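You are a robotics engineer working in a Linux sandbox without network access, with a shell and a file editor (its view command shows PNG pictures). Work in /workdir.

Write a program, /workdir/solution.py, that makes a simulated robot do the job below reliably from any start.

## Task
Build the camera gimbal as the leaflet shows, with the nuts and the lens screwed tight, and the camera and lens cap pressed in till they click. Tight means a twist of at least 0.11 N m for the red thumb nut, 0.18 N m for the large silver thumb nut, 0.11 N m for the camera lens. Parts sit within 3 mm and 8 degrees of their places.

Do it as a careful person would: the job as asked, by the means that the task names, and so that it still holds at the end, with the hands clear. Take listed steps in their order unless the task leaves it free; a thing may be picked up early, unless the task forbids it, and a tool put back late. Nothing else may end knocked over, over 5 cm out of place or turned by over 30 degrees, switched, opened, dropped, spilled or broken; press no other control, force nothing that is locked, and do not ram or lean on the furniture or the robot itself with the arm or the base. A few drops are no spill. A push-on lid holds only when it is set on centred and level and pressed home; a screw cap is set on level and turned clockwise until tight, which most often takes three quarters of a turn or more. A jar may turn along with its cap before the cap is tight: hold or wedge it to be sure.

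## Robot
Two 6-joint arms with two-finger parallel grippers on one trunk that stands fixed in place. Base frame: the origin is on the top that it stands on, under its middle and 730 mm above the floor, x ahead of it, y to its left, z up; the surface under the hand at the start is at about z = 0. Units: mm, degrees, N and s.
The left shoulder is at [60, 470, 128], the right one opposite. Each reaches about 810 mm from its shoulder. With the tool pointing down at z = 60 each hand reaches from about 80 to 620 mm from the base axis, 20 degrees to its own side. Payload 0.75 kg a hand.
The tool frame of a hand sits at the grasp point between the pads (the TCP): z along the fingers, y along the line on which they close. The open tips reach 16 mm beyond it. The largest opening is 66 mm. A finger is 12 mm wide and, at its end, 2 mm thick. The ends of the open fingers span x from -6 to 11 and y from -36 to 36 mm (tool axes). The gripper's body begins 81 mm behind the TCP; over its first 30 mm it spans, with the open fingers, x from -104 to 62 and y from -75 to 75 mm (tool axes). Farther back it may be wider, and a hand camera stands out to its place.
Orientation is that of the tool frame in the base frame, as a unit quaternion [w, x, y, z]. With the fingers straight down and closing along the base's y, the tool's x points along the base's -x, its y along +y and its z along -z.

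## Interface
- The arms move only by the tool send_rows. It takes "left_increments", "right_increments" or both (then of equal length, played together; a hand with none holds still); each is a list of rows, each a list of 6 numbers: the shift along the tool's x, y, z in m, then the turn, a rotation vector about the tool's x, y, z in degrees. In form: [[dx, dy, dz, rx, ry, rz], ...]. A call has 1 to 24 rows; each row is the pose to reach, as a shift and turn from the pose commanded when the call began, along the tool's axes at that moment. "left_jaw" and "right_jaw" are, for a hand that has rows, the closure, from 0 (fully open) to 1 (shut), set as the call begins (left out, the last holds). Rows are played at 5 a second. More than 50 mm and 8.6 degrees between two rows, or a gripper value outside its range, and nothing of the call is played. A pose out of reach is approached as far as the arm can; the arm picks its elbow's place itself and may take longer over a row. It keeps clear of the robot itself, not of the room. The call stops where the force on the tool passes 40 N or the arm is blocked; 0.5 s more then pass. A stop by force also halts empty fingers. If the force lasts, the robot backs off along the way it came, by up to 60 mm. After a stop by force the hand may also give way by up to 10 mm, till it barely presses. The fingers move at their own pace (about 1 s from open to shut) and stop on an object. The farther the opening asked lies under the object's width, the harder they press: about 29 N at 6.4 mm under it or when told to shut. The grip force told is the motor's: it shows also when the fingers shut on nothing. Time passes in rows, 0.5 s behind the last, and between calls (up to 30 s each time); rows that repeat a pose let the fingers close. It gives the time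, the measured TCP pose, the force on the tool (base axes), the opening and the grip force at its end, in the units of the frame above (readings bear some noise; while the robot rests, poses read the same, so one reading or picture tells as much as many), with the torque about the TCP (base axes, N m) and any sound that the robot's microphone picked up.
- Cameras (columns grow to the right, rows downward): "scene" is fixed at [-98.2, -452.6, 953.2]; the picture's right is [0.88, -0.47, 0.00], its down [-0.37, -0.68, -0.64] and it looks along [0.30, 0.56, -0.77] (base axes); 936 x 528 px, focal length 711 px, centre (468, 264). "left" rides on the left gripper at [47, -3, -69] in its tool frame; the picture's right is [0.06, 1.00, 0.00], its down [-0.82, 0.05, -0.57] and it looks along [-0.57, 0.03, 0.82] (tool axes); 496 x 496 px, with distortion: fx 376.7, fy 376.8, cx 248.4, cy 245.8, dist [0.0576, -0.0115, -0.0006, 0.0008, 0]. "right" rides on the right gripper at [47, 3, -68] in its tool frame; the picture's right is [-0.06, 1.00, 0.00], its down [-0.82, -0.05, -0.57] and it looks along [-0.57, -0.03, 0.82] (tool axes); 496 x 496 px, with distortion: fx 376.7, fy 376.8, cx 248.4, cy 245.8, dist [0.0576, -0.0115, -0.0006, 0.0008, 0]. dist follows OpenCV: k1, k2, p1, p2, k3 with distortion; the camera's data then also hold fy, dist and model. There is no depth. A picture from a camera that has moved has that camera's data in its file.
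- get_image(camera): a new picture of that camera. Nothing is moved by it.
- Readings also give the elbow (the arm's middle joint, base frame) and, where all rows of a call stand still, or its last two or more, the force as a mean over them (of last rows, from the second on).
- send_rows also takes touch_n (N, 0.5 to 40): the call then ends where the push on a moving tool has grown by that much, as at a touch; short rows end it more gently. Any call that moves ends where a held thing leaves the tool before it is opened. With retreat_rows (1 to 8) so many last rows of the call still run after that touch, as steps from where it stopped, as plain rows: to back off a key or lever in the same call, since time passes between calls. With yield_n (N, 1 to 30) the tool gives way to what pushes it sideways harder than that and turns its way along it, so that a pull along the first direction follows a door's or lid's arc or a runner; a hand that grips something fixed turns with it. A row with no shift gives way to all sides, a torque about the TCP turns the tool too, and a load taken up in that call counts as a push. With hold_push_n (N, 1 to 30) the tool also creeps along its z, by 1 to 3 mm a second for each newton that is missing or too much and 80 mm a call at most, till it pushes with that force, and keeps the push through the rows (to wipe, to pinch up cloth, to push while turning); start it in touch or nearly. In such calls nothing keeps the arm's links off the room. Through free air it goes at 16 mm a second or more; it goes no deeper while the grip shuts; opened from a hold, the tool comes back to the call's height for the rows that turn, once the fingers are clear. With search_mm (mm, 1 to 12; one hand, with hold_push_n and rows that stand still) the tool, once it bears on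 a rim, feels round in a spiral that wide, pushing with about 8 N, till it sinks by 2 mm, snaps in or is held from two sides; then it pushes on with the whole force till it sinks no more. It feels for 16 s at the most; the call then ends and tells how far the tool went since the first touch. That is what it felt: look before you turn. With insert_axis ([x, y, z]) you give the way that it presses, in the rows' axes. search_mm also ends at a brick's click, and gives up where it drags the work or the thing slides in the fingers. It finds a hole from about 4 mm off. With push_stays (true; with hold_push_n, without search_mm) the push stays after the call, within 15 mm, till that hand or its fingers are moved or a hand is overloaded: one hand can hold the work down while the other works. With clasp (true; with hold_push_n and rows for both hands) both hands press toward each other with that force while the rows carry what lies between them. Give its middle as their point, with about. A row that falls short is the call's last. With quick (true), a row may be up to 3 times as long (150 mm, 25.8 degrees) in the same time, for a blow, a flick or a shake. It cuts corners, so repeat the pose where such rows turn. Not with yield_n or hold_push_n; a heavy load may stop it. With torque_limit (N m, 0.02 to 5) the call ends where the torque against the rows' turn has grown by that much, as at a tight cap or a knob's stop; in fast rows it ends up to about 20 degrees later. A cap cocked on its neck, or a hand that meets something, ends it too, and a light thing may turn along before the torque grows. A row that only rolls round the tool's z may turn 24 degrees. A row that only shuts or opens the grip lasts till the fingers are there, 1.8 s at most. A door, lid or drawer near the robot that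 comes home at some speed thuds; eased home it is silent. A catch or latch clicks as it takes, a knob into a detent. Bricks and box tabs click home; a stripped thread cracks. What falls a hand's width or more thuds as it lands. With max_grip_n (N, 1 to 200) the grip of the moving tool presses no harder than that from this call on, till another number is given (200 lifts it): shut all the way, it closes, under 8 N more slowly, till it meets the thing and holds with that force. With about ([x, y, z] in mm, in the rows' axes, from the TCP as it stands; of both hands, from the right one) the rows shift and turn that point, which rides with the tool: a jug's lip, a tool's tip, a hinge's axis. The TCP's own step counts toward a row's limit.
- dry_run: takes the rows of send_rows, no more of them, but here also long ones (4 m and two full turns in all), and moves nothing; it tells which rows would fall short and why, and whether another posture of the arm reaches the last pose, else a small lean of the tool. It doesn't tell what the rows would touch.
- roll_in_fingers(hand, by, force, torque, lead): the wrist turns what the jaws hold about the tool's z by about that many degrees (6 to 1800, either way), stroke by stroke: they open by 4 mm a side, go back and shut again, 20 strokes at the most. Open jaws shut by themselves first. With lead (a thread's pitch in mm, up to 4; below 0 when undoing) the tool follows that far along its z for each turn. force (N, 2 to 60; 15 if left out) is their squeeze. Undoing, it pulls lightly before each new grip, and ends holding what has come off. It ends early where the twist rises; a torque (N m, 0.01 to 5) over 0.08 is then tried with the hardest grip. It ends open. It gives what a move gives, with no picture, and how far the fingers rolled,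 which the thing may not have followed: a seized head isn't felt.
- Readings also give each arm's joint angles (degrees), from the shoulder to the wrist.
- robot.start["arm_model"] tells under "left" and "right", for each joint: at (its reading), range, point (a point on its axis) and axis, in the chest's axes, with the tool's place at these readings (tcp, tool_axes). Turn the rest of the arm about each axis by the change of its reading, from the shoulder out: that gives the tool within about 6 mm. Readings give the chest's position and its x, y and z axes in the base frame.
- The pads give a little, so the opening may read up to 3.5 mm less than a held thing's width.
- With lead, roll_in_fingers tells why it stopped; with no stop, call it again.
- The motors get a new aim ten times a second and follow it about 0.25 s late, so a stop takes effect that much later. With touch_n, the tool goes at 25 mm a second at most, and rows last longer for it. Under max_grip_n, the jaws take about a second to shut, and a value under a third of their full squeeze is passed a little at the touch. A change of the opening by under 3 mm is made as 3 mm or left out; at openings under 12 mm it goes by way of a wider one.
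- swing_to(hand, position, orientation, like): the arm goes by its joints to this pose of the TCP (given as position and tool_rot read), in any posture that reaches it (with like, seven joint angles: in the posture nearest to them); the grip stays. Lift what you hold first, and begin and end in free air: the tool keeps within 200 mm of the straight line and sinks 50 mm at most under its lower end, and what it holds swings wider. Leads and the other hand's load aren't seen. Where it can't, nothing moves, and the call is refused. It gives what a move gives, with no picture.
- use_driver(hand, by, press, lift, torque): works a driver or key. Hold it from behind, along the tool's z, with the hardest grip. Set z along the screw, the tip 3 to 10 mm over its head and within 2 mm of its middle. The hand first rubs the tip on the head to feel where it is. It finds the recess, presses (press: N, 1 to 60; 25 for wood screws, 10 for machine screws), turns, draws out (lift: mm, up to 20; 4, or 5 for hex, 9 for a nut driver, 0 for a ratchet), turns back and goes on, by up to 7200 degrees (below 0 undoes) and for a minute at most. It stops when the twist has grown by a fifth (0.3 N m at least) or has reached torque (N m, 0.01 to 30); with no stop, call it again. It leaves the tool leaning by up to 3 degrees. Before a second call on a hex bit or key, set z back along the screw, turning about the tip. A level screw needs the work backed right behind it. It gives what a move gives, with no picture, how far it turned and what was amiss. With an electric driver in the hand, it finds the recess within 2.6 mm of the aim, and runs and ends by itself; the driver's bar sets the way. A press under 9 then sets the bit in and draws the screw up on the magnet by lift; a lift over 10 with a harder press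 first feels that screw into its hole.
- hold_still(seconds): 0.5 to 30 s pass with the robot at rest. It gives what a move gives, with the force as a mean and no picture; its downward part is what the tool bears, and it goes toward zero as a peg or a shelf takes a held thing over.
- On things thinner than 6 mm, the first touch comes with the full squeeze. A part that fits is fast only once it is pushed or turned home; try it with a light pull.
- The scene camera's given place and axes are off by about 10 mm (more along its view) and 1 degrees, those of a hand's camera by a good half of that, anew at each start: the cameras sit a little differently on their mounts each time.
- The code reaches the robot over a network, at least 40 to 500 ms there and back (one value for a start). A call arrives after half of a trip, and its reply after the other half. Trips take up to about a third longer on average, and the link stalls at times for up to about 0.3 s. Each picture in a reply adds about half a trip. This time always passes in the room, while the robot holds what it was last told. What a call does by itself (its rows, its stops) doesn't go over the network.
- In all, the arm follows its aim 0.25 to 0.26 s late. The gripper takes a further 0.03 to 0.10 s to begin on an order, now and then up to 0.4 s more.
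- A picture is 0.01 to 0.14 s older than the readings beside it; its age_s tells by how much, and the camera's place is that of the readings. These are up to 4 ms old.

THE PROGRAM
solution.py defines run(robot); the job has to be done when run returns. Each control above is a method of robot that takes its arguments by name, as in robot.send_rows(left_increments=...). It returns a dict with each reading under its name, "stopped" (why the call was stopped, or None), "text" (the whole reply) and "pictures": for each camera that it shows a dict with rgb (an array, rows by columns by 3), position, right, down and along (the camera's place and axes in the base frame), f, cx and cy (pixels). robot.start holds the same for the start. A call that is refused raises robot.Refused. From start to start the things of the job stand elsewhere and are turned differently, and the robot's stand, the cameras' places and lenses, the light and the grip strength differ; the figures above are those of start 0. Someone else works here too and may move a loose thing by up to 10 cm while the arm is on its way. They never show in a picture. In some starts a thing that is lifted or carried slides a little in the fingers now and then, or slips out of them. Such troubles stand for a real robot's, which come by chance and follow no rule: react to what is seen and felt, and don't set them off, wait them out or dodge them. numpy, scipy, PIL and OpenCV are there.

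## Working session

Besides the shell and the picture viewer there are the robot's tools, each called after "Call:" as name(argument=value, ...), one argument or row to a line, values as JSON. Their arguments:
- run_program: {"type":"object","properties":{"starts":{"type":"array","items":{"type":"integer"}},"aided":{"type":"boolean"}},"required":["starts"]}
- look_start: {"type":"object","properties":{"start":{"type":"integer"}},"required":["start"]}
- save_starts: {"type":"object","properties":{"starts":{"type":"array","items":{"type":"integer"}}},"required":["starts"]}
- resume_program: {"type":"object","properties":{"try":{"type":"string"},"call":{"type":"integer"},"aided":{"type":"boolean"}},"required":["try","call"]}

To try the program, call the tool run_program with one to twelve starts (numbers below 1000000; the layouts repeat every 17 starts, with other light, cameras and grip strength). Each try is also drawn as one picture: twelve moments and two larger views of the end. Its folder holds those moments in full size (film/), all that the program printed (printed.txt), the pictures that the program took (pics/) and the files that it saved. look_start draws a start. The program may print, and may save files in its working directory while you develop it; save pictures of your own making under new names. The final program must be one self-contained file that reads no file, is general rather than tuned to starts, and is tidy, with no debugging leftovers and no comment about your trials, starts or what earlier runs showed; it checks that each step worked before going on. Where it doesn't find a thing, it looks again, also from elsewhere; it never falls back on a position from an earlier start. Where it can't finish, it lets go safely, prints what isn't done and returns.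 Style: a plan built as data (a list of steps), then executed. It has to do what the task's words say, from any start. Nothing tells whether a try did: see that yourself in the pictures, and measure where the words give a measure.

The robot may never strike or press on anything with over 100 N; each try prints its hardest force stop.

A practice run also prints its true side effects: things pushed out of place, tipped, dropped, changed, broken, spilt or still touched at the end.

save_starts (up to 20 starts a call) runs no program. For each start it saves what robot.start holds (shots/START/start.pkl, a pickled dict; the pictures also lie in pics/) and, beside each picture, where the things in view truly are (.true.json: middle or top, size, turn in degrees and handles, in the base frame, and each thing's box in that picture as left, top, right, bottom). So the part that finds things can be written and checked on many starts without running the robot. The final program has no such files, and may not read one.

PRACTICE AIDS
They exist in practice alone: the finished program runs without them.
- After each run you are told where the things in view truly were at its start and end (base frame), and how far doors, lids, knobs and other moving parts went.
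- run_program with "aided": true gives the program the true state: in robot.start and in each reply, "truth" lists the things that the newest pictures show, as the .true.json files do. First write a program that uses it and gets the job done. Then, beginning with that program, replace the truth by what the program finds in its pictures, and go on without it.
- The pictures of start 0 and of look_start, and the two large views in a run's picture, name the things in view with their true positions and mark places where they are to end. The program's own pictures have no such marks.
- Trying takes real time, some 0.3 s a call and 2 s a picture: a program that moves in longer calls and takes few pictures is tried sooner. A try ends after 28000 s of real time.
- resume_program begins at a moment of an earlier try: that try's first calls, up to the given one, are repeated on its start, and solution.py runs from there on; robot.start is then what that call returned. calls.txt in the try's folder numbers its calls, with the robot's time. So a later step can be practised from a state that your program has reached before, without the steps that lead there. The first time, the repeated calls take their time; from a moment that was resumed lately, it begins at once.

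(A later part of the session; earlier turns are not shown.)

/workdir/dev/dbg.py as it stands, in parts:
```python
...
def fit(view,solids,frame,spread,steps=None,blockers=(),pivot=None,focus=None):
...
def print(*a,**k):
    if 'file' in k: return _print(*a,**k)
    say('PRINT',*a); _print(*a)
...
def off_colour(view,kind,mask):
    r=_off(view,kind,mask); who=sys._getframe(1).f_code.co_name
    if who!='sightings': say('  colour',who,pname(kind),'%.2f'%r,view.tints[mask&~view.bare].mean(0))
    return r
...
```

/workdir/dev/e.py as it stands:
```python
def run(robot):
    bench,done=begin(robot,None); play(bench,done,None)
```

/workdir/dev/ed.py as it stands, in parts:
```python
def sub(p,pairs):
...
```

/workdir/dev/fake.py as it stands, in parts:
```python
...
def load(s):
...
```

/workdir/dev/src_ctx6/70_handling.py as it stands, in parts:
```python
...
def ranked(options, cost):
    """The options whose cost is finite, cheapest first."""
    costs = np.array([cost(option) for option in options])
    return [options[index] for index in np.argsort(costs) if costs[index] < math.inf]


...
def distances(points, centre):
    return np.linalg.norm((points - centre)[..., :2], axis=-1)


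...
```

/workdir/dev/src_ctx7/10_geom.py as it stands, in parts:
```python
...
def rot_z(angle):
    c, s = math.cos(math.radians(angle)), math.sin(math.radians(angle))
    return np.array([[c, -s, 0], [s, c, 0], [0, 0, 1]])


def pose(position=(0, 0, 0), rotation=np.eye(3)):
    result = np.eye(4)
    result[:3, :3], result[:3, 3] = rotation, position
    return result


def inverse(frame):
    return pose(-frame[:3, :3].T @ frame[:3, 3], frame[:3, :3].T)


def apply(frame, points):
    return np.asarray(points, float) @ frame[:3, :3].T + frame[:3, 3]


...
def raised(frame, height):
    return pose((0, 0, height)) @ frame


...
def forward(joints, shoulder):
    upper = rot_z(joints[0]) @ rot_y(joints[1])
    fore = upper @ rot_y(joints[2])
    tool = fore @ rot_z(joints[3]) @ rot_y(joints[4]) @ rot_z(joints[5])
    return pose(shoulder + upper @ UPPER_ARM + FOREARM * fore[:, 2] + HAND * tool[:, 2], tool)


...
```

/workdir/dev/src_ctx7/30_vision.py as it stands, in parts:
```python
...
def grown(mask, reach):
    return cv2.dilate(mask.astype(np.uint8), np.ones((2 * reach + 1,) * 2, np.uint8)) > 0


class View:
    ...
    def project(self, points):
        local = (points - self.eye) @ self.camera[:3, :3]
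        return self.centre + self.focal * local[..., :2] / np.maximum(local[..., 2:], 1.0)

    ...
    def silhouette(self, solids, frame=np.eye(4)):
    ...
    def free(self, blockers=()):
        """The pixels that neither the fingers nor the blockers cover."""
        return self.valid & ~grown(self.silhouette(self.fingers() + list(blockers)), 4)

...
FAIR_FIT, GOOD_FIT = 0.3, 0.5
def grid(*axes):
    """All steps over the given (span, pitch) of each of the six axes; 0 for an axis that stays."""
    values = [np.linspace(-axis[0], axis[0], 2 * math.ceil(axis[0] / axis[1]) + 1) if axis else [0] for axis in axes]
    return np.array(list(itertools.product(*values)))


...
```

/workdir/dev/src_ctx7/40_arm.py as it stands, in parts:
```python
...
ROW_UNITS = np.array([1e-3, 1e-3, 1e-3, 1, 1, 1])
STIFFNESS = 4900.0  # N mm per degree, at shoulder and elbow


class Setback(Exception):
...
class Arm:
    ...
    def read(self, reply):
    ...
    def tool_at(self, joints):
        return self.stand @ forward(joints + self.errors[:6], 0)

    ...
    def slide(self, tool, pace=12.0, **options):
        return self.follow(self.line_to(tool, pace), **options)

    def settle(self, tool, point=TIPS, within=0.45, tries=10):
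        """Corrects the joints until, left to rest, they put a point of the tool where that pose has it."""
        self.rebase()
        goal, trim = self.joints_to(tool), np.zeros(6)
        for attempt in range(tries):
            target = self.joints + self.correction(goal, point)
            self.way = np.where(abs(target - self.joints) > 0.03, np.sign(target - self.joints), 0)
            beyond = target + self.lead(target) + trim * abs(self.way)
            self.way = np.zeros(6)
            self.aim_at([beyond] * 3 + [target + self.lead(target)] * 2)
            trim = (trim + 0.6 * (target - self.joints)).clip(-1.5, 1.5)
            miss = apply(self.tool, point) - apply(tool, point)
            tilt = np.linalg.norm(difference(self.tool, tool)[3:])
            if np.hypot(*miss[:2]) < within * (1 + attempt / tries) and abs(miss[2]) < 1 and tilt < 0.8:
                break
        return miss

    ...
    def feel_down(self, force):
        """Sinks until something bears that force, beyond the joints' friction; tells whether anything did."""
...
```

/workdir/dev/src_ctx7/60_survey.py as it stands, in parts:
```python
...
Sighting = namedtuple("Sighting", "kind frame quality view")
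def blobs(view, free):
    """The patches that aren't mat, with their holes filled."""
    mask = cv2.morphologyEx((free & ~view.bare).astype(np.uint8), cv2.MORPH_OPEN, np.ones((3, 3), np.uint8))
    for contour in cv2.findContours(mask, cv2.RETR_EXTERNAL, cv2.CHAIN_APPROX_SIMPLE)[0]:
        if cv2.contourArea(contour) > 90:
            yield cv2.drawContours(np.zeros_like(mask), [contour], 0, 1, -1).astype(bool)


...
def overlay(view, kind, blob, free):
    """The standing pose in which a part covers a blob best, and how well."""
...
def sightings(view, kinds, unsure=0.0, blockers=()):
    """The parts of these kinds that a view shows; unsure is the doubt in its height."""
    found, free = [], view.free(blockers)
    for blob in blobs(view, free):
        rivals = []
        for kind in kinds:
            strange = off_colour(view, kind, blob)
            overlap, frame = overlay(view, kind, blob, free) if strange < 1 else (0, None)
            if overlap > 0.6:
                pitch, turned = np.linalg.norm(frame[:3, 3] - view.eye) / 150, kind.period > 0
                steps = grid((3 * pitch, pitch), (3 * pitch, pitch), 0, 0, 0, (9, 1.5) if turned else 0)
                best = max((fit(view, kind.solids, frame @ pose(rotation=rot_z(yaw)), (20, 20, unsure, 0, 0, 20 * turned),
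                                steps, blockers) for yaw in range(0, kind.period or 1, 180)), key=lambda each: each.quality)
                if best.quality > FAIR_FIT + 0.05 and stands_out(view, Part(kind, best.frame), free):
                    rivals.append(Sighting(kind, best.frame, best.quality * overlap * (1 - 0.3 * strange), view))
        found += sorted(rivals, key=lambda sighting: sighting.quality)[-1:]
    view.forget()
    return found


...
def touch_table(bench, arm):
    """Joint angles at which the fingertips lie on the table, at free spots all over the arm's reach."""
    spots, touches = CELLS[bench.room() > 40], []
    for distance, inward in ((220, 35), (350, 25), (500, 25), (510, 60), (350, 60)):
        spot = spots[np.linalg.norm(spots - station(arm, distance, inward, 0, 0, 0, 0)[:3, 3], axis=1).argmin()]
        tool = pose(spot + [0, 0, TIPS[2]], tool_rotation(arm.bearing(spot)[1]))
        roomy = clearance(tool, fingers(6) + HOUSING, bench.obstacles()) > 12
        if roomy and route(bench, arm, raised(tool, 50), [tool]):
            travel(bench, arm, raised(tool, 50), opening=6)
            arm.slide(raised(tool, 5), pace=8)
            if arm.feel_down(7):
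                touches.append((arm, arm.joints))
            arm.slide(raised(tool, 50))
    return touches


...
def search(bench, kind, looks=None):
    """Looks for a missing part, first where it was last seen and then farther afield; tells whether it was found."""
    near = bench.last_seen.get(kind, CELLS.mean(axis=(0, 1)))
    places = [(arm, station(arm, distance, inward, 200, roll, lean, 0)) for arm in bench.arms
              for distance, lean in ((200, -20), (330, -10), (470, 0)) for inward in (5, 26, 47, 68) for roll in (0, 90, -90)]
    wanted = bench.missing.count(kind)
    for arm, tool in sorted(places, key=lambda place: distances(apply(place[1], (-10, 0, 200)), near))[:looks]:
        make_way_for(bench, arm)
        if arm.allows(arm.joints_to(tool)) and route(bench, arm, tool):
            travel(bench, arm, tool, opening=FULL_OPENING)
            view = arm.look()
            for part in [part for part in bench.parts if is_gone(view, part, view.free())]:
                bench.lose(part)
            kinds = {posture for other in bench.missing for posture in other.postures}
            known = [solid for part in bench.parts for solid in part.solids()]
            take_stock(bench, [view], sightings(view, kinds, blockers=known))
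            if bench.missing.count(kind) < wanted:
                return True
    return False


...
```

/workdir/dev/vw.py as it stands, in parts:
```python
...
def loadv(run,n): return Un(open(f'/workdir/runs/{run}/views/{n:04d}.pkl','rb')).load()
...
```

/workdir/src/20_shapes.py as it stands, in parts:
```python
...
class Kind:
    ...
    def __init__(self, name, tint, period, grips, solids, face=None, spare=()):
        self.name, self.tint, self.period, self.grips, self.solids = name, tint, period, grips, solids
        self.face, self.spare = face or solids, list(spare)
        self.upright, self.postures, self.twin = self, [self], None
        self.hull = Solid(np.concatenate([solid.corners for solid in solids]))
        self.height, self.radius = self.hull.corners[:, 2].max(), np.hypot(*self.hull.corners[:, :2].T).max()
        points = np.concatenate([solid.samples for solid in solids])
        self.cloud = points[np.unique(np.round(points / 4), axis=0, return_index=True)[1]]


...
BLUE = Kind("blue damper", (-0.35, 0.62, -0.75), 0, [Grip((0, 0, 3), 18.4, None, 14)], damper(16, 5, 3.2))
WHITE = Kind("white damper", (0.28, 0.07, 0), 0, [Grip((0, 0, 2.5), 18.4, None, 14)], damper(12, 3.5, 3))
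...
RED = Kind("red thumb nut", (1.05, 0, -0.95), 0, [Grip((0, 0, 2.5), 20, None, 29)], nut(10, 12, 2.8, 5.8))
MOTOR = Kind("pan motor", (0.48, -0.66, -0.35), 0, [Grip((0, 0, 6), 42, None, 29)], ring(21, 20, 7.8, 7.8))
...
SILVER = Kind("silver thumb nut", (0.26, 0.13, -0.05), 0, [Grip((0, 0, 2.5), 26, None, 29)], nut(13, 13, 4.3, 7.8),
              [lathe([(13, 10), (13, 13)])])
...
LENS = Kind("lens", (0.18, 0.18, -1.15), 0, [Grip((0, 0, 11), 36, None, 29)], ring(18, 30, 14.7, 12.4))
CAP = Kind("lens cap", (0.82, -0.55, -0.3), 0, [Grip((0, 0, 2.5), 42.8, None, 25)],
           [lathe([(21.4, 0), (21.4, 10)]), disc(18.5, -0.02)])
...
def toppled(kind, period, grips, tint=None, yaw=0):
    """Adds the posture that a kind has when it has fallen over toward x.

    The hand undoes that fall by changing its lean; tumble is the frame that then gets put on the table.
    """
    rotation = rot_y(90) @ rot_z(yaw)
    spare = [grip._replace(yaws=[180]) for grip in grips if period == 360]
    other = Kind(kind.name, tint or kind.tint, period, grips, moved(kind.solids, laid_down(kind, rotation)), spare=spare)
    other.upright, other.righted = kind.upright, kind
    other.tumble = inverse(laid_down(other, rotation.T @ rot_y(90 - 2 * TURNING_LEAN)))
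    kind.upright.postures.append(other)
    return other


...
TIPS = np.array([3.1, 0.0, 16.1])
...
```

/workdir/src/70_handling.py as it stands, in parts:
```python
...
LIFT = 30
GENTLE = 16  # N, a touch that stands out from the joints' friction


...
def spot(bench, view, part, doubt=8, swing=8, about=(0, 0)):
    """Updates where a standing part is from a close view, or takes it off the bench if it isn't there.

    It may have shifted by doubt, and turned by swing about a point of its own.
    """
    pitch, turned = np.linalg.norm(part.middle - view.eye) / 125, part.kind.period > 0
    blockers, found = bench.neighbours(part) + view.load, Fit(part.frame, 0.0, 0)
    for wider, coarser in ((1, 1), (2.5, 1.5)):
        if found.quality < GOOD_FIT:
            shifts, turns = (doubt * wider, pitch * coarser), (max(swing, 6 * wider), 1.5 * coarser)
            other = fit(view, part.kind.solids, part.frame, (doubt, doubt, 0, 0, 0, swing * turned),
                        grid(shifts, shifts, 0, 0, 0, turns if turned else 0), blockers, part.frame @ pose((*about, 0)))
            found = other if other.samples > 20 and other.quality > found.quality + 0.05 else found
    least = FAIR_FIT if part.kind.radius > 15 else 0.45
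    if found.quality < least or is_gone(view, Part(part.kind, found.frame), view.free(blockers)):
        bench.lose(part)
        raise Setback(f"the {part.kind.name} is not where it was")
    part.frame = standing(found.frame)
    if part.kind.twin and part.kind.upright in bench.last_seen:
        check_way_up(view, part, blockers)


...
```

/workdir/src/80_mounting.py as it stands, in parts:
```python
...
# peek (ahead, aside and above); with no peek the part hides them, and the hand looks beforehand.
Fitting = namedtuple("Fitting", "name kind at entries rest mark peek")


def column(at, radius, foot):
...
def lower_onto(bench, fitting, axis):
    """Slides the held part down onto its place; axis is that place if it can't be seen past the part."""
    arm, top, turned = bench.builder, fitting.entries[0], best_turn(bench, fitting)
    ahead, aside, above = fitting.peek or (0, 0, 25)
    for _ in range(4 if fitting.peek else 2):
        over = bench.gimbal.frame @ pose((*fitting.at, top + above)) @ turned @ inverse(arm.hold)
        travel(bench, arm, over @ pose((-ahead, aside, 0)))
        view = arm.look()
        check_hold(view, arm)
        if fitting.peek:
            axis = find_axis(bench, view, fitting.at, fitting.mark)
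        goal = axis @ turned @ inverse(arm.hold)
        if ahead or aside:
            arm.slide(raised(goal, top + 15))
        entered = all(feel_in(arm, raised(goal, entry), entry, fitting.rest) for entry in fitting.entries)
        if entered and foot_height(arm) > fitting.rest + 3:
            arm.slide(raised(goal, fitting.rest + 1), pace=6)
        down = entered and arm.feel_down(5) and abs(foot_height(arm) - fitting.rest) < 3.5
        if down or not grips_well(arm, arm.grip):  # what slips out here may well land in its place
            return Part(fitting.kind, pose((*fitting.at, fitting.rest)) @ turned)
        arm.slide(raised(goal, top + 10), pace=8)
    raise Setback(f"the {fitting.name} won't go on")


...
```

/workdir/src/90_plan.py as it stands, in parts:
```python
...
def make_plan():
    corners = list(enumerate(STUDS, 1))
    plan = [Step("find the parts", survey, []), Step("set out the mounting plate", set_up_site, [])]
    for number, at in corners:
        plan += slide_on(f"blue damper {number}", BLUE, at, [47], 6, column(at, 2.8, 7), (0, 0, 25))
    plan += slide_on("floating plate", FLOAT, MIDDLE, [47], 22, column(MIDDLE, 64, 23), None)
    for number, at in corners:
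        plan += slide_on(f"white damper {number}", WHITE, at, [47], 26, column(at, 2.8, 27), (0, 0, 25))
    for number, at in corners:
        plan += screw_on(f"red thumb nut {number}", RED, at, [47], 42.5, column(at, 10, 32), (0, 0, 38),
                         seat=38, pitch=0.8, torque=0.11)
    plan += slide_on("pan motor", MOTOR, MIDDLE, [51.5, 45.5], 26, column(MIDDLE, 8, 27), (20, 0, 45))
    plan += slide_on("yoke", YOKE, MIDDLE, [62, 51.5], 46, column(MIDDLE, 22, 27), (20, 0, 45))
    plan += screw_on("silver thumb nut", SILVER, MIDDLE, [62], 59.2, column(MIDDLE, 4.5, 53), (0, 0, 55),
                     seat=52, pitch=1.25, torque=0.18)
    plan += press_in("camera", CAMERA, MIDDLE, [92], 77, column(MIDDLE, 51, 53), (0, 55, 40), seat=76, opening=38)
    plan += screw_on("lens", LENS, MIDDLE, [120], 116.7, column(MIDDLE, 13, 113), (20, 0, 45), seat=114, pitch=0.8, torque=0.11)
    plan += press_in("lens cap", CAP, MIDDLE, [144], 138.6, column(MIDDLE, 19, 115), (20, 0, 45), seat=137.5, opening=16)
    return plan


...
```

```bash
cd /workdir && cat > dev/post.py <<'E'
exec(open('/workdir/dev/vw.py').read())
# views with parts in known postures: (run, call, kind, place, true posture index)
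CASES=[('044_start32',n,RED,(303,272),1) for n in (178,191,204,245)]+[('043_start14',n,RED,(253,233),1) for n in (225,229,233)]+[('043_start14',465,RED,(128,200),2)]+\
 [('043_start13',n,RED,(205,190),0) for n in (260,264,269)]+[('043_start13',n,RED,(189,173),0) for n in (340,348)]+[('044_start32',212,RED,(401,120),0),('044_start32',237,RED,(394,115),0)]+\
 [('043_start14',n,BLUE,(387,347),1) for n in (156,164)]+[('043_start14',n,BLUE,(417,483),1) for n in (273,277,281)]+[('043_start14',n,WHITE,(357,346),1) for n in (390,394,398)]+\
 [('043_start13',n,BLUE,(355,446),0) for n in (210,214,218)]+[('043_start13',n,WHITE,(576,445),0) for n in (235,243)]+[('043_start13',n,WHITE,(476,481),0) for n in (314,319,323)]+\
 [('044_start33',n,SILVER,(235,-329),1) for n in (204,208)]+[('044_start33',n,SILVER,(214,-8),1) for n in (225,229)]+[('044_start33',n,SILVER,(214,-16),0) for n in (247,280,289,331)]+[('043_start13',n,SILVER,(329,315),0) for n in (558,562,566)]+\
 [('044_start33',n,LENS,(443,440),2) for n in (434,438)]+[('044_start33',n,LENS,(411,390),1) for n in (459,468)]+[('044_start33',n,LENS,(430,430),0) for n in (484,488,511)]+[('043_start13',n,LENS,(432,457),2) for n in (607,611,615)]+\
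 [('043_start13',n,MOTOR,(257,219),2) for n in (463,467,471)]+[('043_start13',393,MOTOR,(263,29),0),('043_start14',515,MOTOR,(218,228),0),('043_start14',825,CAP,(418,322),2),('043_start14',752,CAP,(431,314),0),('044_start32',285,CAP,(270,41),0)]
if __name__=='__main__':
  ims=[]
  for run,n,kind,p,k in CASES:
    v=loadv(run,n)[0]; free=v.free(); u=v.project(np.array([*p,8.]))
    B=[b for b in blobs(v,free) if grown(b,8)[int(np.clip(u[1],0,495)),int(np.clip(u[0],0,495))]]
    if not B: print(run,n,'no blob'); continue
    blob=B[0]; out=[]
    for kd in kind.postures:
        strange=off_colour(v,kd,blob); ov,frame=overlay(v,kd,blob,free)
        if frame is None: out.append('   -   '); continue
        pitch, turned = np.linalg.norm(frame[:3, 3] - v.eye) / 150, kd.period > 0
        steps = grid((3 * pitch, pitch), (3 * pitch, pitch), 0, 0, 0, (9, 1.5) if turned else 0)
        best = max((fit(v, kd.solids, frame @ pose(rotation=rot_z(yaw)), (20, 20, 0, 0, 0, 20 * turned),steps) for yaw in range(0, kd.period or 1, 180)), key=lambda each: each.quality)
        sh=v.silhouette(kd.face,best.frame)&free; iou=(sh&blob).sum()/(sh|blob).sum()
        out.append('%s q%.2f n%3d o%.2f i%.2f s%.1f'%('*' if kd is kind.postures[k] else ' ',best.quality,best.samples,ov,iou,strange))
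    print(run[-2:],n,kind.name[:6],'d%3d'%np.linalg.norm(v.eye-[*p,8]),'|'.join(out))
E
python3 dev/post.py 2>&1 | grep -v Warn
```

```text
32 178 red th d276   q0.64 n 84 o0.85 i0.82 s0.4|* q0.49 n102 o0.87 i0.84 s0.4|  q0.56 n135 o0.85 i0.83 s0.4
32 191 red th d275   q0.58 n 84 o0.84 i0.82 s0.4|* q0.45 n102 o0.86 i0.83 s0.4|  q0.55 n135 o0.84 i0.82 s0.4
32 204 red th d277   q0.59 n 84 o0.85 i0.83 s0.4|* q0.46 n102 o0.86 i0.85 s0.4|  q0.51 n135 o0.85 i0.81 s0.4
32 245 red th d319   q0.56 n 81 o0.92 i0.89 s0.3|* q0.54 n 88 o0.92 i0.88 s0.3|  q0.56 n130 o0.92 i0.88 s0.3
14 225 red th d242   q0.50 n 83 o0.87 i0.83 s0.3|* q0.65 n105 o0.73 i0.73 s0.3|  q0.45 n134 o0.87 i0.83 s0.3
14 229 red th d140   q0.38 n 82 o0.79 i0.78 s0.6|* q0.43 n129 o0.91 i0.93 s0.6|  q0.37 n132 o0.79 i0.78 s0.6
14 233 red th d273   q0.49 n 77 o0.87 i0.81 s0.3|* q0.69 n106 o0.76 i0.76 s0.3|  q0.34 n124 o0.87 i0.78 s0.3
14 465 red th d286   q0.89 n 85 o0.95 i0.93 s0.1|  q0.46 n102 o0.82 i0.81 s0.1|* q0.79 n136 o0.93 i0.92 s0.1
13 260 red th d242 * q0.94 n 85 o0.85 i0.86 s0.3|  q0.38 n104 o0.69 i0.67 s0.3|  q0.86 n136 o0.83 i0.83 s0.3
13 264 red th d136 * q0.91 n 81 o0.97 i0.94 s0.3|  q0.35 n132 o0.75 i0.73 s0.3|  q0.48 n132 o0.93 i0.93 s0.3
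13 269 red th d297 * q0.89 n 84 o0.92 i0.92 s0.3|  q0.46 n 98 o0.82 i0.71 s0.3|  q0.71 n135 o0.90 i0.88 s0.3
13 340 red th d241 * q0.94 n 85 o0.85 i0.85 s0.3|  q0.37 n102 o0.68 i0.63 s0.3|  q0.86 n136 o0.83 i0.83 s0.3
13 348 red th d270 * q0.92 n 84 o0.88 i0.89 s0.2|  q0.38 n104 o0.70 i0.69 s0.2|  q0.60 n135 o0.87 i0.86 s0.2
32 212 red th d129 * q0.89 n 83 o0.84 i0.85 s0.5|  q0.26 n130 o0.72 i0.70 s0.5|  q0.41 n134 o0.81 i0.80 s0.5
32 237 red th d269 * q0.93 n 83 o0.87 i0.87 s0.4|  q0.30 n103 o0.70 i0.67 s0.4|  q0.68 n134 o0.85 i0.83 s0.4
14 156 blue d d251   q0.51 n 99 o0.78 i0.79 s0.3|* q0.59 n 96 o0.87 i0.86 s0.3
14 164 blue d d289   q0.57 n100 o0.79 i0.80 s0.3|* q0.70 n 96 o0.87 i0.85 s0.3
14 273 blue d d249   q0.48 n 99 o0.79 i0.80 s0.3|* q0.70 n 95 o0.86 i0.89 s0.3
14 277 blue d d171   q0.51 n 99 o0.88 i0.88 s0.3|* q0.75 n 98 o0.93 i0.93 s0.3
14 281 blue d d283   q0.49 n100 o0.84 i0.84 s0.2|* q0.71 n 96 o0.91 i0.89 s0.2
14 390 white  d240   q0.40 n 98 o0.88 i0.81 s0.3|* q0.82 n 44 o0.79 i0.79 s0.3
14 394 white  d149   q0.45 n 98 o0.93 i0.92 s0.2|* q0.63 n 90 o0.97 i0.98 s0.2
14 398 white  d275   q0.47 n 98 o0.86 i0.85 s0.1|* q0.81 n 89 o0.89 i0.90 s0.1
13 210 blue d d240 * q0.93 n100 o0.89 i0.90 s0.3|  q0.61 n 97 o0.91 i0.88 s0.3
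13 214 blue d d136 * q0.95 n 99 o0.96 i0.97 s0.3|  q0.55 n 96 o0.90 i0.88 s0.3
13 218 blue d d272 * q0.93 n100 o0.94 i0.94 s0.3|  q0.61 n 96 o0.92 i0.88 s0.3
13 235 white  d241 * q0.87 n 98 o0.95 i0.95 s0.2|  q0.46 n 90 o0.87 i0.86 s0.2
13 243 white  d277 * q0.85 n 98 o0.94 i0.94 s0.1|  q0.42 n 92 o0.89 i0.88 s0.1
13 314 white  d242 * q0.88 n 98 o0.94 i0.94 s0.1|  q0.48 n 90 o0.87 i0.86 s0.1
13 319 white  d137 * q0.86 n 97 o0.95 i0.95 s0.1|  q0.44 n 90 o0.84 i0.69 s0.1
13 323 white  d286 * q0.85 n 98 o0.95 i0.94 s0.1|  q0.50 n 91 o0.92 i0.91 s0.1
33 204 silver d297   q0.33 n 86 o0.59 i0.58 s0.2|* q0.43 n134 o0.70 i0.64 s0.2|  q0.31 n140 o0.52 i0.51 s0.2
33 208 silver d133   q0.17 n 84 o0.63 i0.63 s0.3|* q0.39 n 97 o0.71 i0.70 s0.3|  q0.22 n135 o0.60 i0.60 s0.3
33 225 silver d131   q0.22 n 84 o0.61 i0.58 s0.4|* q0.37 n 97 o0.71 i0.70 s0.4|  q0.17 n135 o0.58 i0.56 s0.4
33 229 silver d136   q0.28 n 86 o0.53 i0.53 s0.1|* q0.63 n 97 o0.62 i0.62 s0.1|  q0.29 n136 o0.51 i0.52 s0.1
33 247 silver d136 * q0.77 n 93 o0.84 i0.77 s0.2|  q0.10 n 86 o0.43 i0.39 s0.2|  q0.10 n131 o0.61 i0.57 s0.2
33 280 silver d136 * q0.74 n 85 o0.69 i0.73 s0.5|  q0.19 n131 o0.63 i0.63 s0.5|  q0.22 n136 o0.71 i0.71 s0.5
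33 289 silver d272 * q0.84 n 86 o0.96 i0.96 s0.2|  q0.30 n102 o0.80 i0.75 s0.2|  q0.52 n138 o0.92 i0.85 s0.2
33 331 silver d272 * q0.84 n 86 o0.97 i0.97 s0.2|  q0.28 n102 o0.79 i0.73 s0.2|  q0.50 n137 o0.93 i0.86 s0.2
13 558 silver d241 * q0.85 n 85 o0.87 i0.88 s0.1|  q0.20 n132 o0.72 i0.65 s0.1|  q0.50 n136 o0.86 i0.82 s0.1
13 562 silver d136 * q0.78 n 80 o0.96 i0.95 s0.2|  q0.14 n105 o0.71 i0.55 s0.2|  q0.29 n128 o0.97 i0.94 s0.2
13 566 silver d273 * q0.92 n 82 o0.98 i0.96 s0.3|  q0.28 n133 o0.64 i0.56 s0.3|  q0.70 n131 o0.98 i0.95 s0.3
33 434 lens d287   q0.53 n180 o0.82 i0.76 s0.3|  q0.27 n184 o0.88 i0.85 s0.3|* q0.60 n180 o0.82 i0.77 s0.2
33 438 lens d148   q0.42 n176 o0.88 i0.88 s0.3|  q0.30 n146 o0.86 i0.82 s0.3|* q0.53 n176 o0.88 i0.88 s0.2
33 459 lens d157   q0.28 n178 o0.90 i0.90 s0.3|* q0.44 n 90 o0.90 i0.87 s0.3|  q0.23 n178 o0.90 i0.90 s0.3
33 468 lens d148   q0.25 n174 o0.88 i0.89 s0.4|* q0.40 n 86 o0.92 i0.85 s0.4|  q0.21 n176 o0.88 i0.88 s0.3
33 484 lens d132 * q0.51 n182 o0.94 i0.92 s0.7|  q0.39 n 90 o0.90 i0.89 s0.7|  q0.40 n182 o0.94 i0.89 s0.6
33 488 lens d143 * q0.52 n178 o0.73 i0.74 s0.4|  q0.26 n180 o0.79 i0.75 s0.4|  q0.39 n178 o0.73 i0.76 s0.6
33 511 lens d283 * q0.74 n180 o0.80 i0.76 s0.4|  q0.33 n182 o0.83 i0.81 s0.4|  q0.60 n180 o0.81 i0.76 s0.8
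13 607 lens d241   q0.41 n176 o0.88 i0.84 s0.3|  q0.27 n186 o0.87 i0.79 s0.3|* q0.58 n176 o0.88 i0.86 s0.1
13 611 lens d162   q0.34 n180 o0.94 i0.94 s0.6|  q0.25 n182 o0.88 i0.87 s0.6|* q0.47 n180 o0.94 i0.94 s0.4
13 615 lens d283   q0.44 n180 o0.84 i0.80 s0.4|  q0.27 n182 o0.89 i0.82 s0.4|* q0.57 n180 o0.84 i0.80 s0.2
13 463 pan mo d244   q0.89 n137 o0.90 i0.88 s2.0|  q0.23 n144 o0.73 i0.64 s2.0|* q0.89 n137 o0.90 i0.88 s0.2
13 467 pan mo d139   q0.80 n106 o0.97 i0.95 s2.1|  q0.19 n120 o0.78 i0.74 s2.1|* q0.80 n106 o0.97 i0.95 s0.3
13 471 pan mo d274   q0.90 n135 o0.88 i0.85 s2.1|  q0.27 n144 o0.63 i0.56 s2.1|* q0.90 n135 o0.88 i0.85 s0.3
13 393 pan mo d274 * q0.95 n139 o0.90 i0.90 s0.4|  q0.23 n146 o0.76 i0.73 s0.4|  q0.95 n139 o0.90 i0.90 s3.3
14 515 pan mo d287 * q0.95 n142 o0.97 i0.96 s0.4|  q0.34 n144 o0.81 i0.75 s0.4|  q0.95 n142 o0.97 i0.96 s3.3
14 825 lens c d289   q0.96 n102 o0.91 i0.91 s0.4|  q0.49 n104 o0.65 i0.64 s0.4|* q0.92 n189 o0.91 i0.91 s0.4
14 752 lens c d284 * q0.97 n102 o0.92 i0.92 s0.4|  q0.33 n106 o0.62 i0.59 s0.4|  q0.65 n189 o0.92 i0.92 s0.4
32 285 lens c d129 * q0.48 n 94 o0.75 i0.73 s0.5|  q0.09 n102 o0.51 i0.50 s0.5|  q0.38 n175 o0.75 i0.74 s0.5
```

```bash
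cd /workdir && cat > /tmp/e3.py <<'E'
import sys; sys.path.insert(0,'dev')
from ed import sub
sub('src/20_shapes.py',[
('self.upright, self.postures, self.twin = self, [self], None','self.upright, self.postures, self.twin, self.clarity = self, [self], None, 1.0'),
('other.upright, other.righted = kind.upright, kind','other.upright, other.righted, other.clarity = kind.upright, kind, 0.73 if period else 1.0'),
])
sub('src/40_arm.py',[
('def settle(self, tool, point=TIPS, within=0.45, tries=10):','def settle(self, tool, point=TIPS, within=0.45):'),
('for attempt in range(tries):','for attempt in range(20):'),
('''            if np.hypot(*miss[:2]) < within * (1 + attempt / tries) and abs(miss[2]) < 1 and tilt < 0.8:
''','''            if max(np.hypot(*miss[:2]) / within, abs(miss[2]), tilt / 0.8) < 1 + attempt / 12:
'''),
('trim + 0.6 * (target','trim + 0.4 * (target'),
])
sub('src/60_survey.py',[
('''                    rivals.append(Sighting(kind, best.frame, best.quality * overlap * (1 - 0.3 * strange), view))
''','''                    merit = best.quality / kind.clarity * overlap * (1 - 0.3 * strange)
                    rivals.append(Sighting(kind, best.frame, merit, view))
'''),
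('''            arm.slide(raised(tool, 5), pace=8)
            if arm.feel_down(7):
                touches.append((arm, arm.joints))
            arm.slide(raised(tool, 50))
    return touches
''','''            if not arm.slide(raised(tool, 5), pace=8, touch_n=GENTLE) and arm.feel_down(7):
                touches.append((arm, arm.joints))
            arm.slide(raised(tool, 50))
    heights = [apply(arm.tool_at(joints), TIPS)[2] for _, joints in touches]
    return [touch for touch, height in zip(touches, heights) if abs(height - np.median([0, *heights])) < 3.5]
'''),
('''    for arm, tool in sorted(places, key=lambda place: distances(apply(place[1], (-10, 0, 200)), near))[:looks]:''',
'''    for arm, tool in bench.ranked(places, lambda place: distances(apply(place[1], (-10, 0, 200)), near) / 12)[:looks]:'''),
])
sub('src/70_handling.py',[
("GENTLE = 16  # N, a touch that stands out from the joints' friction\n",""),
("least = FAIR_FIT if part.kind.radius > 15 else 0.45","least = FAIR_FIT if part.kind.radius > 15 else 0.45 * part.kind.clarity"),
])
sub('src/40_arm.py',[("STIFFNESS = 4900.0  # N mm per degree, at shoulder and elbow\n","STIFFNESS = 4900.0  # N mm per degree, at shoulder and elbow\nGENTLE = 16  # N, a touch that stands out from the joints' friction\n")])
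sub('src/80_mounting.py',[
('''Fitting = namedtuple("Fitting", "name kind at entries rest mark peek")
''','''Fitting = namedtuple("Fitting", "name kind at entries rest mark peek")
AIMS = [(0, 0), (0, 0), (0.9, 0), (-0.9, 0), (0, 0.9), (0, -0.9)]
'''),
('for _ in range(4 if fitting.peek else 2):','for aim in AIMS if fitting.peek else AIMS[:2]:'),
('goal = axis @ turned @ inverse(arm.hold)\n','goal = axis @ turned @ inverse(arm.hold) @ pose((*aim, 0))\n'),
])
sub('src/90_plan.py',[('(0, 0, 25))','(0, 0, 33))')])
E
python3 /tmp/e3.py; grep -h " calib" runs/04[234]*/log.txt | grep -o "\] \[[^]]*\]$" | awk 'NF<9' | tr '\n' ' '; echo; grep -h "feel_down" runs/04[34]*/log.txt | grep "w [56]\.[0-9] " | awk '{print $(NF-11)}' | tr '\n' ' '
```

```text
] [-0.03 -0.09 -0.03  0.14] ] [-0.01 -0.03 -0.06  0.1 ] ] [ 0.03  0.03 -0.03  0.08] ] [ 0.16 -0.14  0.13 -0.09] ] [ 1.96 -0.98  1.1  -1.73] ] [ 0.07 -0.04  0.05 -0.06] ] [ 0.83 -0.34  0.55 -0.91] ] [ 0.05 -0.01  0.03] ] [ 1.94 -0.55  0.76 -1.97] ] [-0.05  0.08 -0.12  0.1 ] ] [ 0.13 -0.15  0.13 -0.01] ] [-0.05 -0.01  0.1 ] ] [ 0.05 -0.07  0.08 -0.04] ] [-0.02 -0.02  0.1 ] ] [ 0.02  0.02  0.01 -0.05] ] [-0.01 -0.06 -0.    0.1 ] ] [ 0.   -0.02 -0.04 -0.  ] ] [-0.03  0.01 -0.06  0.08] ] [ 0.16 -0.05  0.07 -0.11] ] [-0.   -0.1   0.02  0.07] ] [ 0.06 -0.   -0.07  0.07] ] [ 2.4  -0.67  2.63 -4.26] 
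308.49 324.69 43.67 170.38 337.93 325.94 170.85 342.55 307.08 30.42 169.17 343.88 331.02 43.44 159.2 366.72 360.53 -28.85 186.57 342.5 331.36 50.52 170.88 342.29 325.4 9.09 182.84 363.71 331.82 16. 171.68 342.73 307.92 31.12 169.12 344.48 329.69 44.06 154.34 
```

```bash
cd /workdir && for f in runs/04[234]*/log.txt; do echo -n "$(dirname $f | cut -c6-): "; awk '/CHECKPOINT/{exit} /feel_down/{print}' $f | sed 's/.*tcp \[//; s/\].*//' | awk '{printf "%.1f ",$3-16.1}'; echo; done | paste - - - | column -t -s$'\t'
```

```text
bash: column: command not found
```

```bash
cd /workdir && for f in runs/04[234]*/log.txt; do echo -n "$(dirname $f | cut -c6-): "; awk '/CHECKPOINT/{exit} /feel_down/{print}' $f | sed 's/.*tcp \[//; s/\].*//' | awk '{printf "%.1f ",$3-16.1}'; echo; done | paste - - -
```

```text
042_start1: -0.1 -0.5 -0.1 0.2 	042_start10: 0.1 -0.1 0.1 0.2 	042_start11: 0.5 0.3 -0.1 0.3 
042_start12: 0.3 -0.1 0.3 0.2 	042_start2: 5.9 -0.0 -0.2 -0.3 	042_start3: 0.3 -0.1 0.3 0.3 
042_start4: 2.3 -0.4 0.1 -0.4 	042_start5: 0.9 0.3 0.6 	042_start6: 5.3 0.0 -0.5 -0.4 
042_start7: 0.4 0.2 -0.5 0.1 	042_start8: 0.5 -0.0 0.6 0.5 	042_start9: 1.1 -0.0 -0.0 0.3 
043_start13: -0.2 -0.2 0.2 -0.0 	043_start14: 0.6 0.5 0.7 	043_start15: -0.1 -0.0 -0.3 -0.3 
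043_start16: -0.1 -0.4 0.2 0.1 	044_start18: -0.2 -0.4 -0.8 -0.4 	044_start19: -0.0 -0.1 -0.3 0.0 
044_start20: 1.0 0.7 0.5 0.5 	044_start21: -0.2 -0.5 -0.1 -0.0 	044_start32: 1.2 0.7 0.2 0.9 
044_start33: 17.0 -0.2 0.3 0.2 		
```

```bash
cd /workdir && sed -i 's/np.median(\[0, \*heights\])) < 3.5\]/np.median([0, *heights])) < 2]/' src/60_survey.py; ls view pics | head -60; for s in 18 19 20 21; do grep "spin tcp" runs/044_start$s/log.txt | sed 's/.*Mz //' | sort -n | awk '{a[NR]=$1}END{print a[1],a[int(NR/4)],a[int(NR/2)],a[int(3*NR/4)],a[NR],NR}'; grep "wrench" runs/044_start$s/log.txt | sed 's/.*wrench //; s/ tcp.*//' | tr '\n' ';' | cut -c1-900; echo; done
```

```text
pics:

view:
a.png
b.png
map0.png
map1.png
map2.png
map3.png
map4.png
map5.png
map6.png
map7.png
map8.png
scenes0.png
scenes1.png
scenes2.png
top0.png
top1.png
top2.png
top3.png
top4.png
top5.png
top6.png
top7.png
top8.png
-0.19 0.02 0.05 0.07 0.14 64
0.200 [0.11, 0.11, 0.14, 0.2, 0.21];0.210 [0.06, 0.09, 0.09, 0.18, 0.08, 0.17, 0.13, 0.21, 0.22];0.270 [0.15, 0.22, 0.15, 0.28, 0.27];0.200 [0.14, 0.2, 0.23];0.058 [0.05, 0.04, 0.07, 0.03, 0.06, 0.07, 0.04, 0.08, 0.06, 0.06, 0.03];0.068 [0.09, 0.04, 0.07, 0.07, 0.09, 0.05, 0.06, 0.08, 0.07, 0.08, 0.04];0.155 [0.15, 0.18, 0.2, 0.2, 0.26, 0.25, 0.26, 0.25, 0.11, 0.11, 0.15];0.235 [0.18, 0.11, 0.02, 0.13, 0.21, 0.21, 0.22, 0.2, 0.22, 0.22, 0.3];0.210 [0.23];

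-0.15 0.01 0.02 0.05 0.08 64
0.190 [0.06, 0.13, 0.19, 0.22];0.190 [0.12, 0.11, 0.13, 0.07, 0.19, 0.19];0.210 [0.18, 0.18, 0.25, 0.21];0.210 [0.16, 0.21, 0.27];0.260 [0.27, 0.26];0.328 [0.18, 0.22, 0.71];

-0.19 0.02 0.04 0.06 0.1 64
0.240 [0.17, 0.17, 0.24, 0.24];0.220 [0.22, 0.25];0.230 [0.08, 0.13, 0.13, 0.23, 0.16, 0.18, 0.27, 0.23];0.035 [0.03, 0.06, 0.04, 0.02, 0.03, 0.05, 0.01, 0.02, 0.03, 0.07, 0.02];0.200 [0.14, 0.19, 0.09, 0.09, 0.16, 0.2, 0.21];0.370 [0.24, 0.24, 0.37, 0.39];0.190 [0.19];

-0.18 0.01 0.04 0.07 0.12 63
0.205 [0.16, 0.2, 0.25];0.260 [0.04, 0.1, 0.18, 0.18, 0.14, 0.11, 0.17, 0.17, 0.26, 0.26];0.220 [0.04, 0.07, 0.14, 0.18, 0.24, 0.22];0.035 [0.07, 0.03, -0.02, 0.04, 0.03, 0.02, 0.03, 0.04, 0.04, 0.06, 0.0];0.250 [0.18, 0.17, 0.25, 0.25];0.050 [0.07, 0.09, 0.04, 0.09, 0.05, 0.07, 0.07, 0.03, 0.06, 0.04, 0.07];0.050 [0.06, 0.05, 0.03, 0.06, 0.04, 0.04, 0.04, 0.03, 0.06, 0.03, 0.08];0.263 [0.18, 0.24, 0.23, 0.21, 0.15, 0.13, 0.21, 0.22, 0.26, 0.24, 0.33];0.200 [0.25];
```

```bash
cd /workdir && cat > dev/wr.py <<'E'
import pickle,numpy as np,sys,re,glob
exec(''.join(open(f).read() for f in sorted(glob.glob('/workdir/src/[01]*.py'))))
np.set_printoptions(suppress=True,precision=2,linewidth=220)
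for run in sys.argv[2:]:
    L=pickle.load(open(f'runs/{run}/sends.pkl','rb')); step=''; T=open(f'runs/{run}/log.txt').read().split('\n')
    for i,l in enumerate(T):
        if 'STEP' in l: step=l
        if 'wrench' in l and sys.argv[1] in step:
            n=int(l[1:].split()[0]); k=l.split('[')[2].count(',')+2
            R=[r for r in L if n-k-1<r[0]<=n]; nxt=next(t for t in T[i:] if 'fit spot' in t)
            z=[forward(r[3],np.zeros(3))[2,3] for r in R]
            print(run[4:],n,'w',R[0][7],R[-1][7],'gimbal turned',nxt.split()[-1])
            print('   Mz',' '.join('%5.2f'%r[5][2] for r in R)); print('   Fz',' '.join('%5.1f'%r[4][2] for r in R)); print('   dz',' '.join('%5.1f'%(a-z[0]) for a in z)); print('   lag',' '.join('%5.1f'%(r[2][5]-r[3][5]) for r in R))
E
python3 dev/wr.py silver 044_start18 044_start19 044_start20 044_start21 | tail -42; python3 dev/wr.py "the lens" 044_start18 044_start19 044_start20
```

```text
   dz   0.0  -0.1  -0.2  -0.3  -0.3  -0.4  -0.4  -0.5  -0.5  -0.6  -0.6  -0.6  -0.6
   lag   0.0   0.3   0.5   0.5   0.2   0.5   0.2   0.5   0.5   0.5   0.2   0.4   0.7
start18 1353 w 24.3 24.3 gimbal turned 0.1]
   Mz -0.01  0.06  0.09  0.04  0.07  0.07  0.09  0.05  0.06  0.08  0.07  0.08  0.04
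   Fz  11.7  13.3  15.2  15.5  16.4  15.1  15.9  15.1  14.4  14.5  12.6  13.8  13.7
   dz   0.0   0.0   0.0  -0.1  -0.1  -0.1  -0.5  -0.5  -0.5  -0.5  -0.5  -0.5  -0.6
   lag   0.3   0.6   0.5   0.6   0.6   0.4   0.5   0.7   0.2   0.7   0.6   0.7   0.6
start18 1481 w 24.4 23.8 gimbal turned 1.]
   Mz -0.03  0.13  0.15  0.18  0.20  0.20  0.26  0.25  0.26  0.25  0.11  0.11  0.15
   Fz  15.2  11.3   9.4  10.6   9.3   9.5   7.8  12.2   9.4   8.2   9.2   9.7   9.5
   dz   0.0  -0.3  -0.5  -0.8  -1.1  -1.4  -1.5  -1.5  -1.8  -2.0  -2.2  -2.5  -2.4
   lag  -0.1   0.8   0.8   0.9   0.7   1.0   1.2   1.3   0.8   0.9   0.3   0.6   0.7
start18 1500 w 24.8 24.5 gimbal turned -0.5]
   Mz  0.04  0.20  0.18  0.11  0.02  0.13  0.21  0.21  0.22  0.20  0.22  0.22  0.30
   Fz  11.4  10.8   8.8   9.2   8.3   7.5   6.8   7.9  11.0   8.9   9.1  10.9   9.6
   dz   0.0  -0.7  -1.0  -1.6  -1.9  -2.5  -2.8  -3.0  -3.0  -3.0  -3.0  -3.0  -3.0
   lag  -0.1   0.9   1.1   0.6   0.5   0.3   0.9   0.7   1.3   0.9   1.0   0.7   1.2
start19 1536 w 24.5 24.8 gimbal turned -0.1]
   Mz  0.00  0.21  0.27  0.26
   Fz  11.1  11.7  11.5  13.3
   dz   0.0  -0.1  -0.1  -0.7
   lag   0.0   1.1   1.3   1.3
start20 1477 w 24.2 24.5 gimbal turned 0.1]
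   Mz  0.06  0.22  0.24  0.24  0.37  0.39
   Fz  15.2  17.9  19.0  11.6  17.6  11.8
   dz   0.0  -0.0  -0.0  -0.0  -0.1  -0.2
   lag   0.0   1.2   1.4   1.4   1.8   1.8
start21 1465 w 24.3 24.3 gimbal turned 0.]
   Mz  0.07  0.05  0.07  0.09  0.04  0.09  0.05  0.07  0.07  0.03  0.06  0.04  0.07
   Fz  15.5  13.8  13.4  12.9  12.6  13.7  15.8  18.5  16.4  13.0  15.2  12.7  11.2
   dz   0.0  -0.0  -0.0  -0.0  -0.0  -0.1  -0.1  -0.2  -0.3  -0.3  -0.3  -0.3  -0.3
   lag  -0.1   0.2   0.5   0.8   0.1   0.5   0.6   0.4   0.4   0.6   0.7   0.3   0.6
start21 1570 w 24.3 24.3 gimbal turned -0.1]
   Mz  0.07  0.04  0.06  0.05  0.03  0.06  0.04  0.04  0.04  0.03  0.06  0.03  0.08
   Fz  14.8  13.6  10.2  11.0  12.0  12.4  10.4  11.0  10.0  11.7  11.7  11.9  12.2
   dz   0.0  -0.1  -0.0  -0.1  -0.1  -0.1  -0.1  -0.1  -0.2  -0.2  -0.2  -0.2  -0.2
   lag   0.0   0.5   0.5   0.5   0.3   0.1   0.4   0.5   0.2   0.4   0.3   0.4   0.4
start21 1658 w 24.8 24.1 gimbal turned 0.2]
   Mz  0.05  0.19  0.18  0.24  0.23  0.21  0.15  0.13  0.21  0.22  0.26  0.24  0.33
   Fz  16.4  13.0  12.4  11.2  11.6  11.7   8.4  10.6  12.0   7.4   4.7   5.5  11.4
   dz   0.0   0.0   0.1  -0.0  -0.6  -1.0  -1.2  -1.6  -1.6  -1.6  -1.6  -1.6  -1.8
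   lag  -0.0   0.8   1.0   1.0   1.1   1.1   0.8   0.9   1.2   1.3   1.0   1.3   1.7
start18 1678 w 36.3 36.3 gimbal turned -0.]
   Mz  0.00  0.21  0.23
   Fz  15.6  18.2  19.2
   dz   0.0   0.0  -0.1
   lag   0.0   0.7   1.3
start19 1740 w 36.4 36.4 gimbal turned -0.1]
   Mz  0.01  0.20  0.18  0.22  0.71
   Fz  14.1  18.0  15.2  14.8  12.3
   dz   0.0   0.0   0.0   0.0  -0.1
   lag   0.0   0.7   1.0   1.0   2.9
start20 1645 w 36.2 36.2 gimbal turned -0.1]
   Mz -0.01  0.20  0.19
   Fz  13.7  13.0  12.7
   dz   0.0   0.0   0.0
   lag   0.0   0.8   1.2
```

```bash
cd /workdir; ls; wc -l src/*.py; cat dev/mk.sh; cat dev/go.sh
```

```text
__pycache__
dev
pics
runs
shots
solution.py
src
start0
view
   16 src/00_head.py
  114 src/10_geom.py
  233 src/20_shapes.py
  217 src/30_vision.py
  233 src/40_arm.py
  161 src/50_bench.py
  264 src/60_survey.py
  278 src/70_handling.py
  215 src/80_mounting.py
   85 src/90_plan.py
 1816 total
#!/bin/bash
# usage: dev/mk.sh extra dev files...   (no arguments: the final program)
cd /workdir; cat src/*.py "$@" > solution.py; python3 -m py_compile solution.py
#!/bin/bash
# usage: dev/go.sh CK|- LAST|-   : dev build that plays from a checkpoint to a step
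cd /workdir
ck=None; [ "$1" != "-" ] && ck="'$1'"
last=None; [ -n "$2" ] && [ "$2" != "-" ] && last="'$2'"
cat > dev/e.py <<F
def run(robot):
    bench,done=begin(robot,$ck); play(bench,done,$last)
F
dev/mk.sh dev/dbg.py dev/e.py
```

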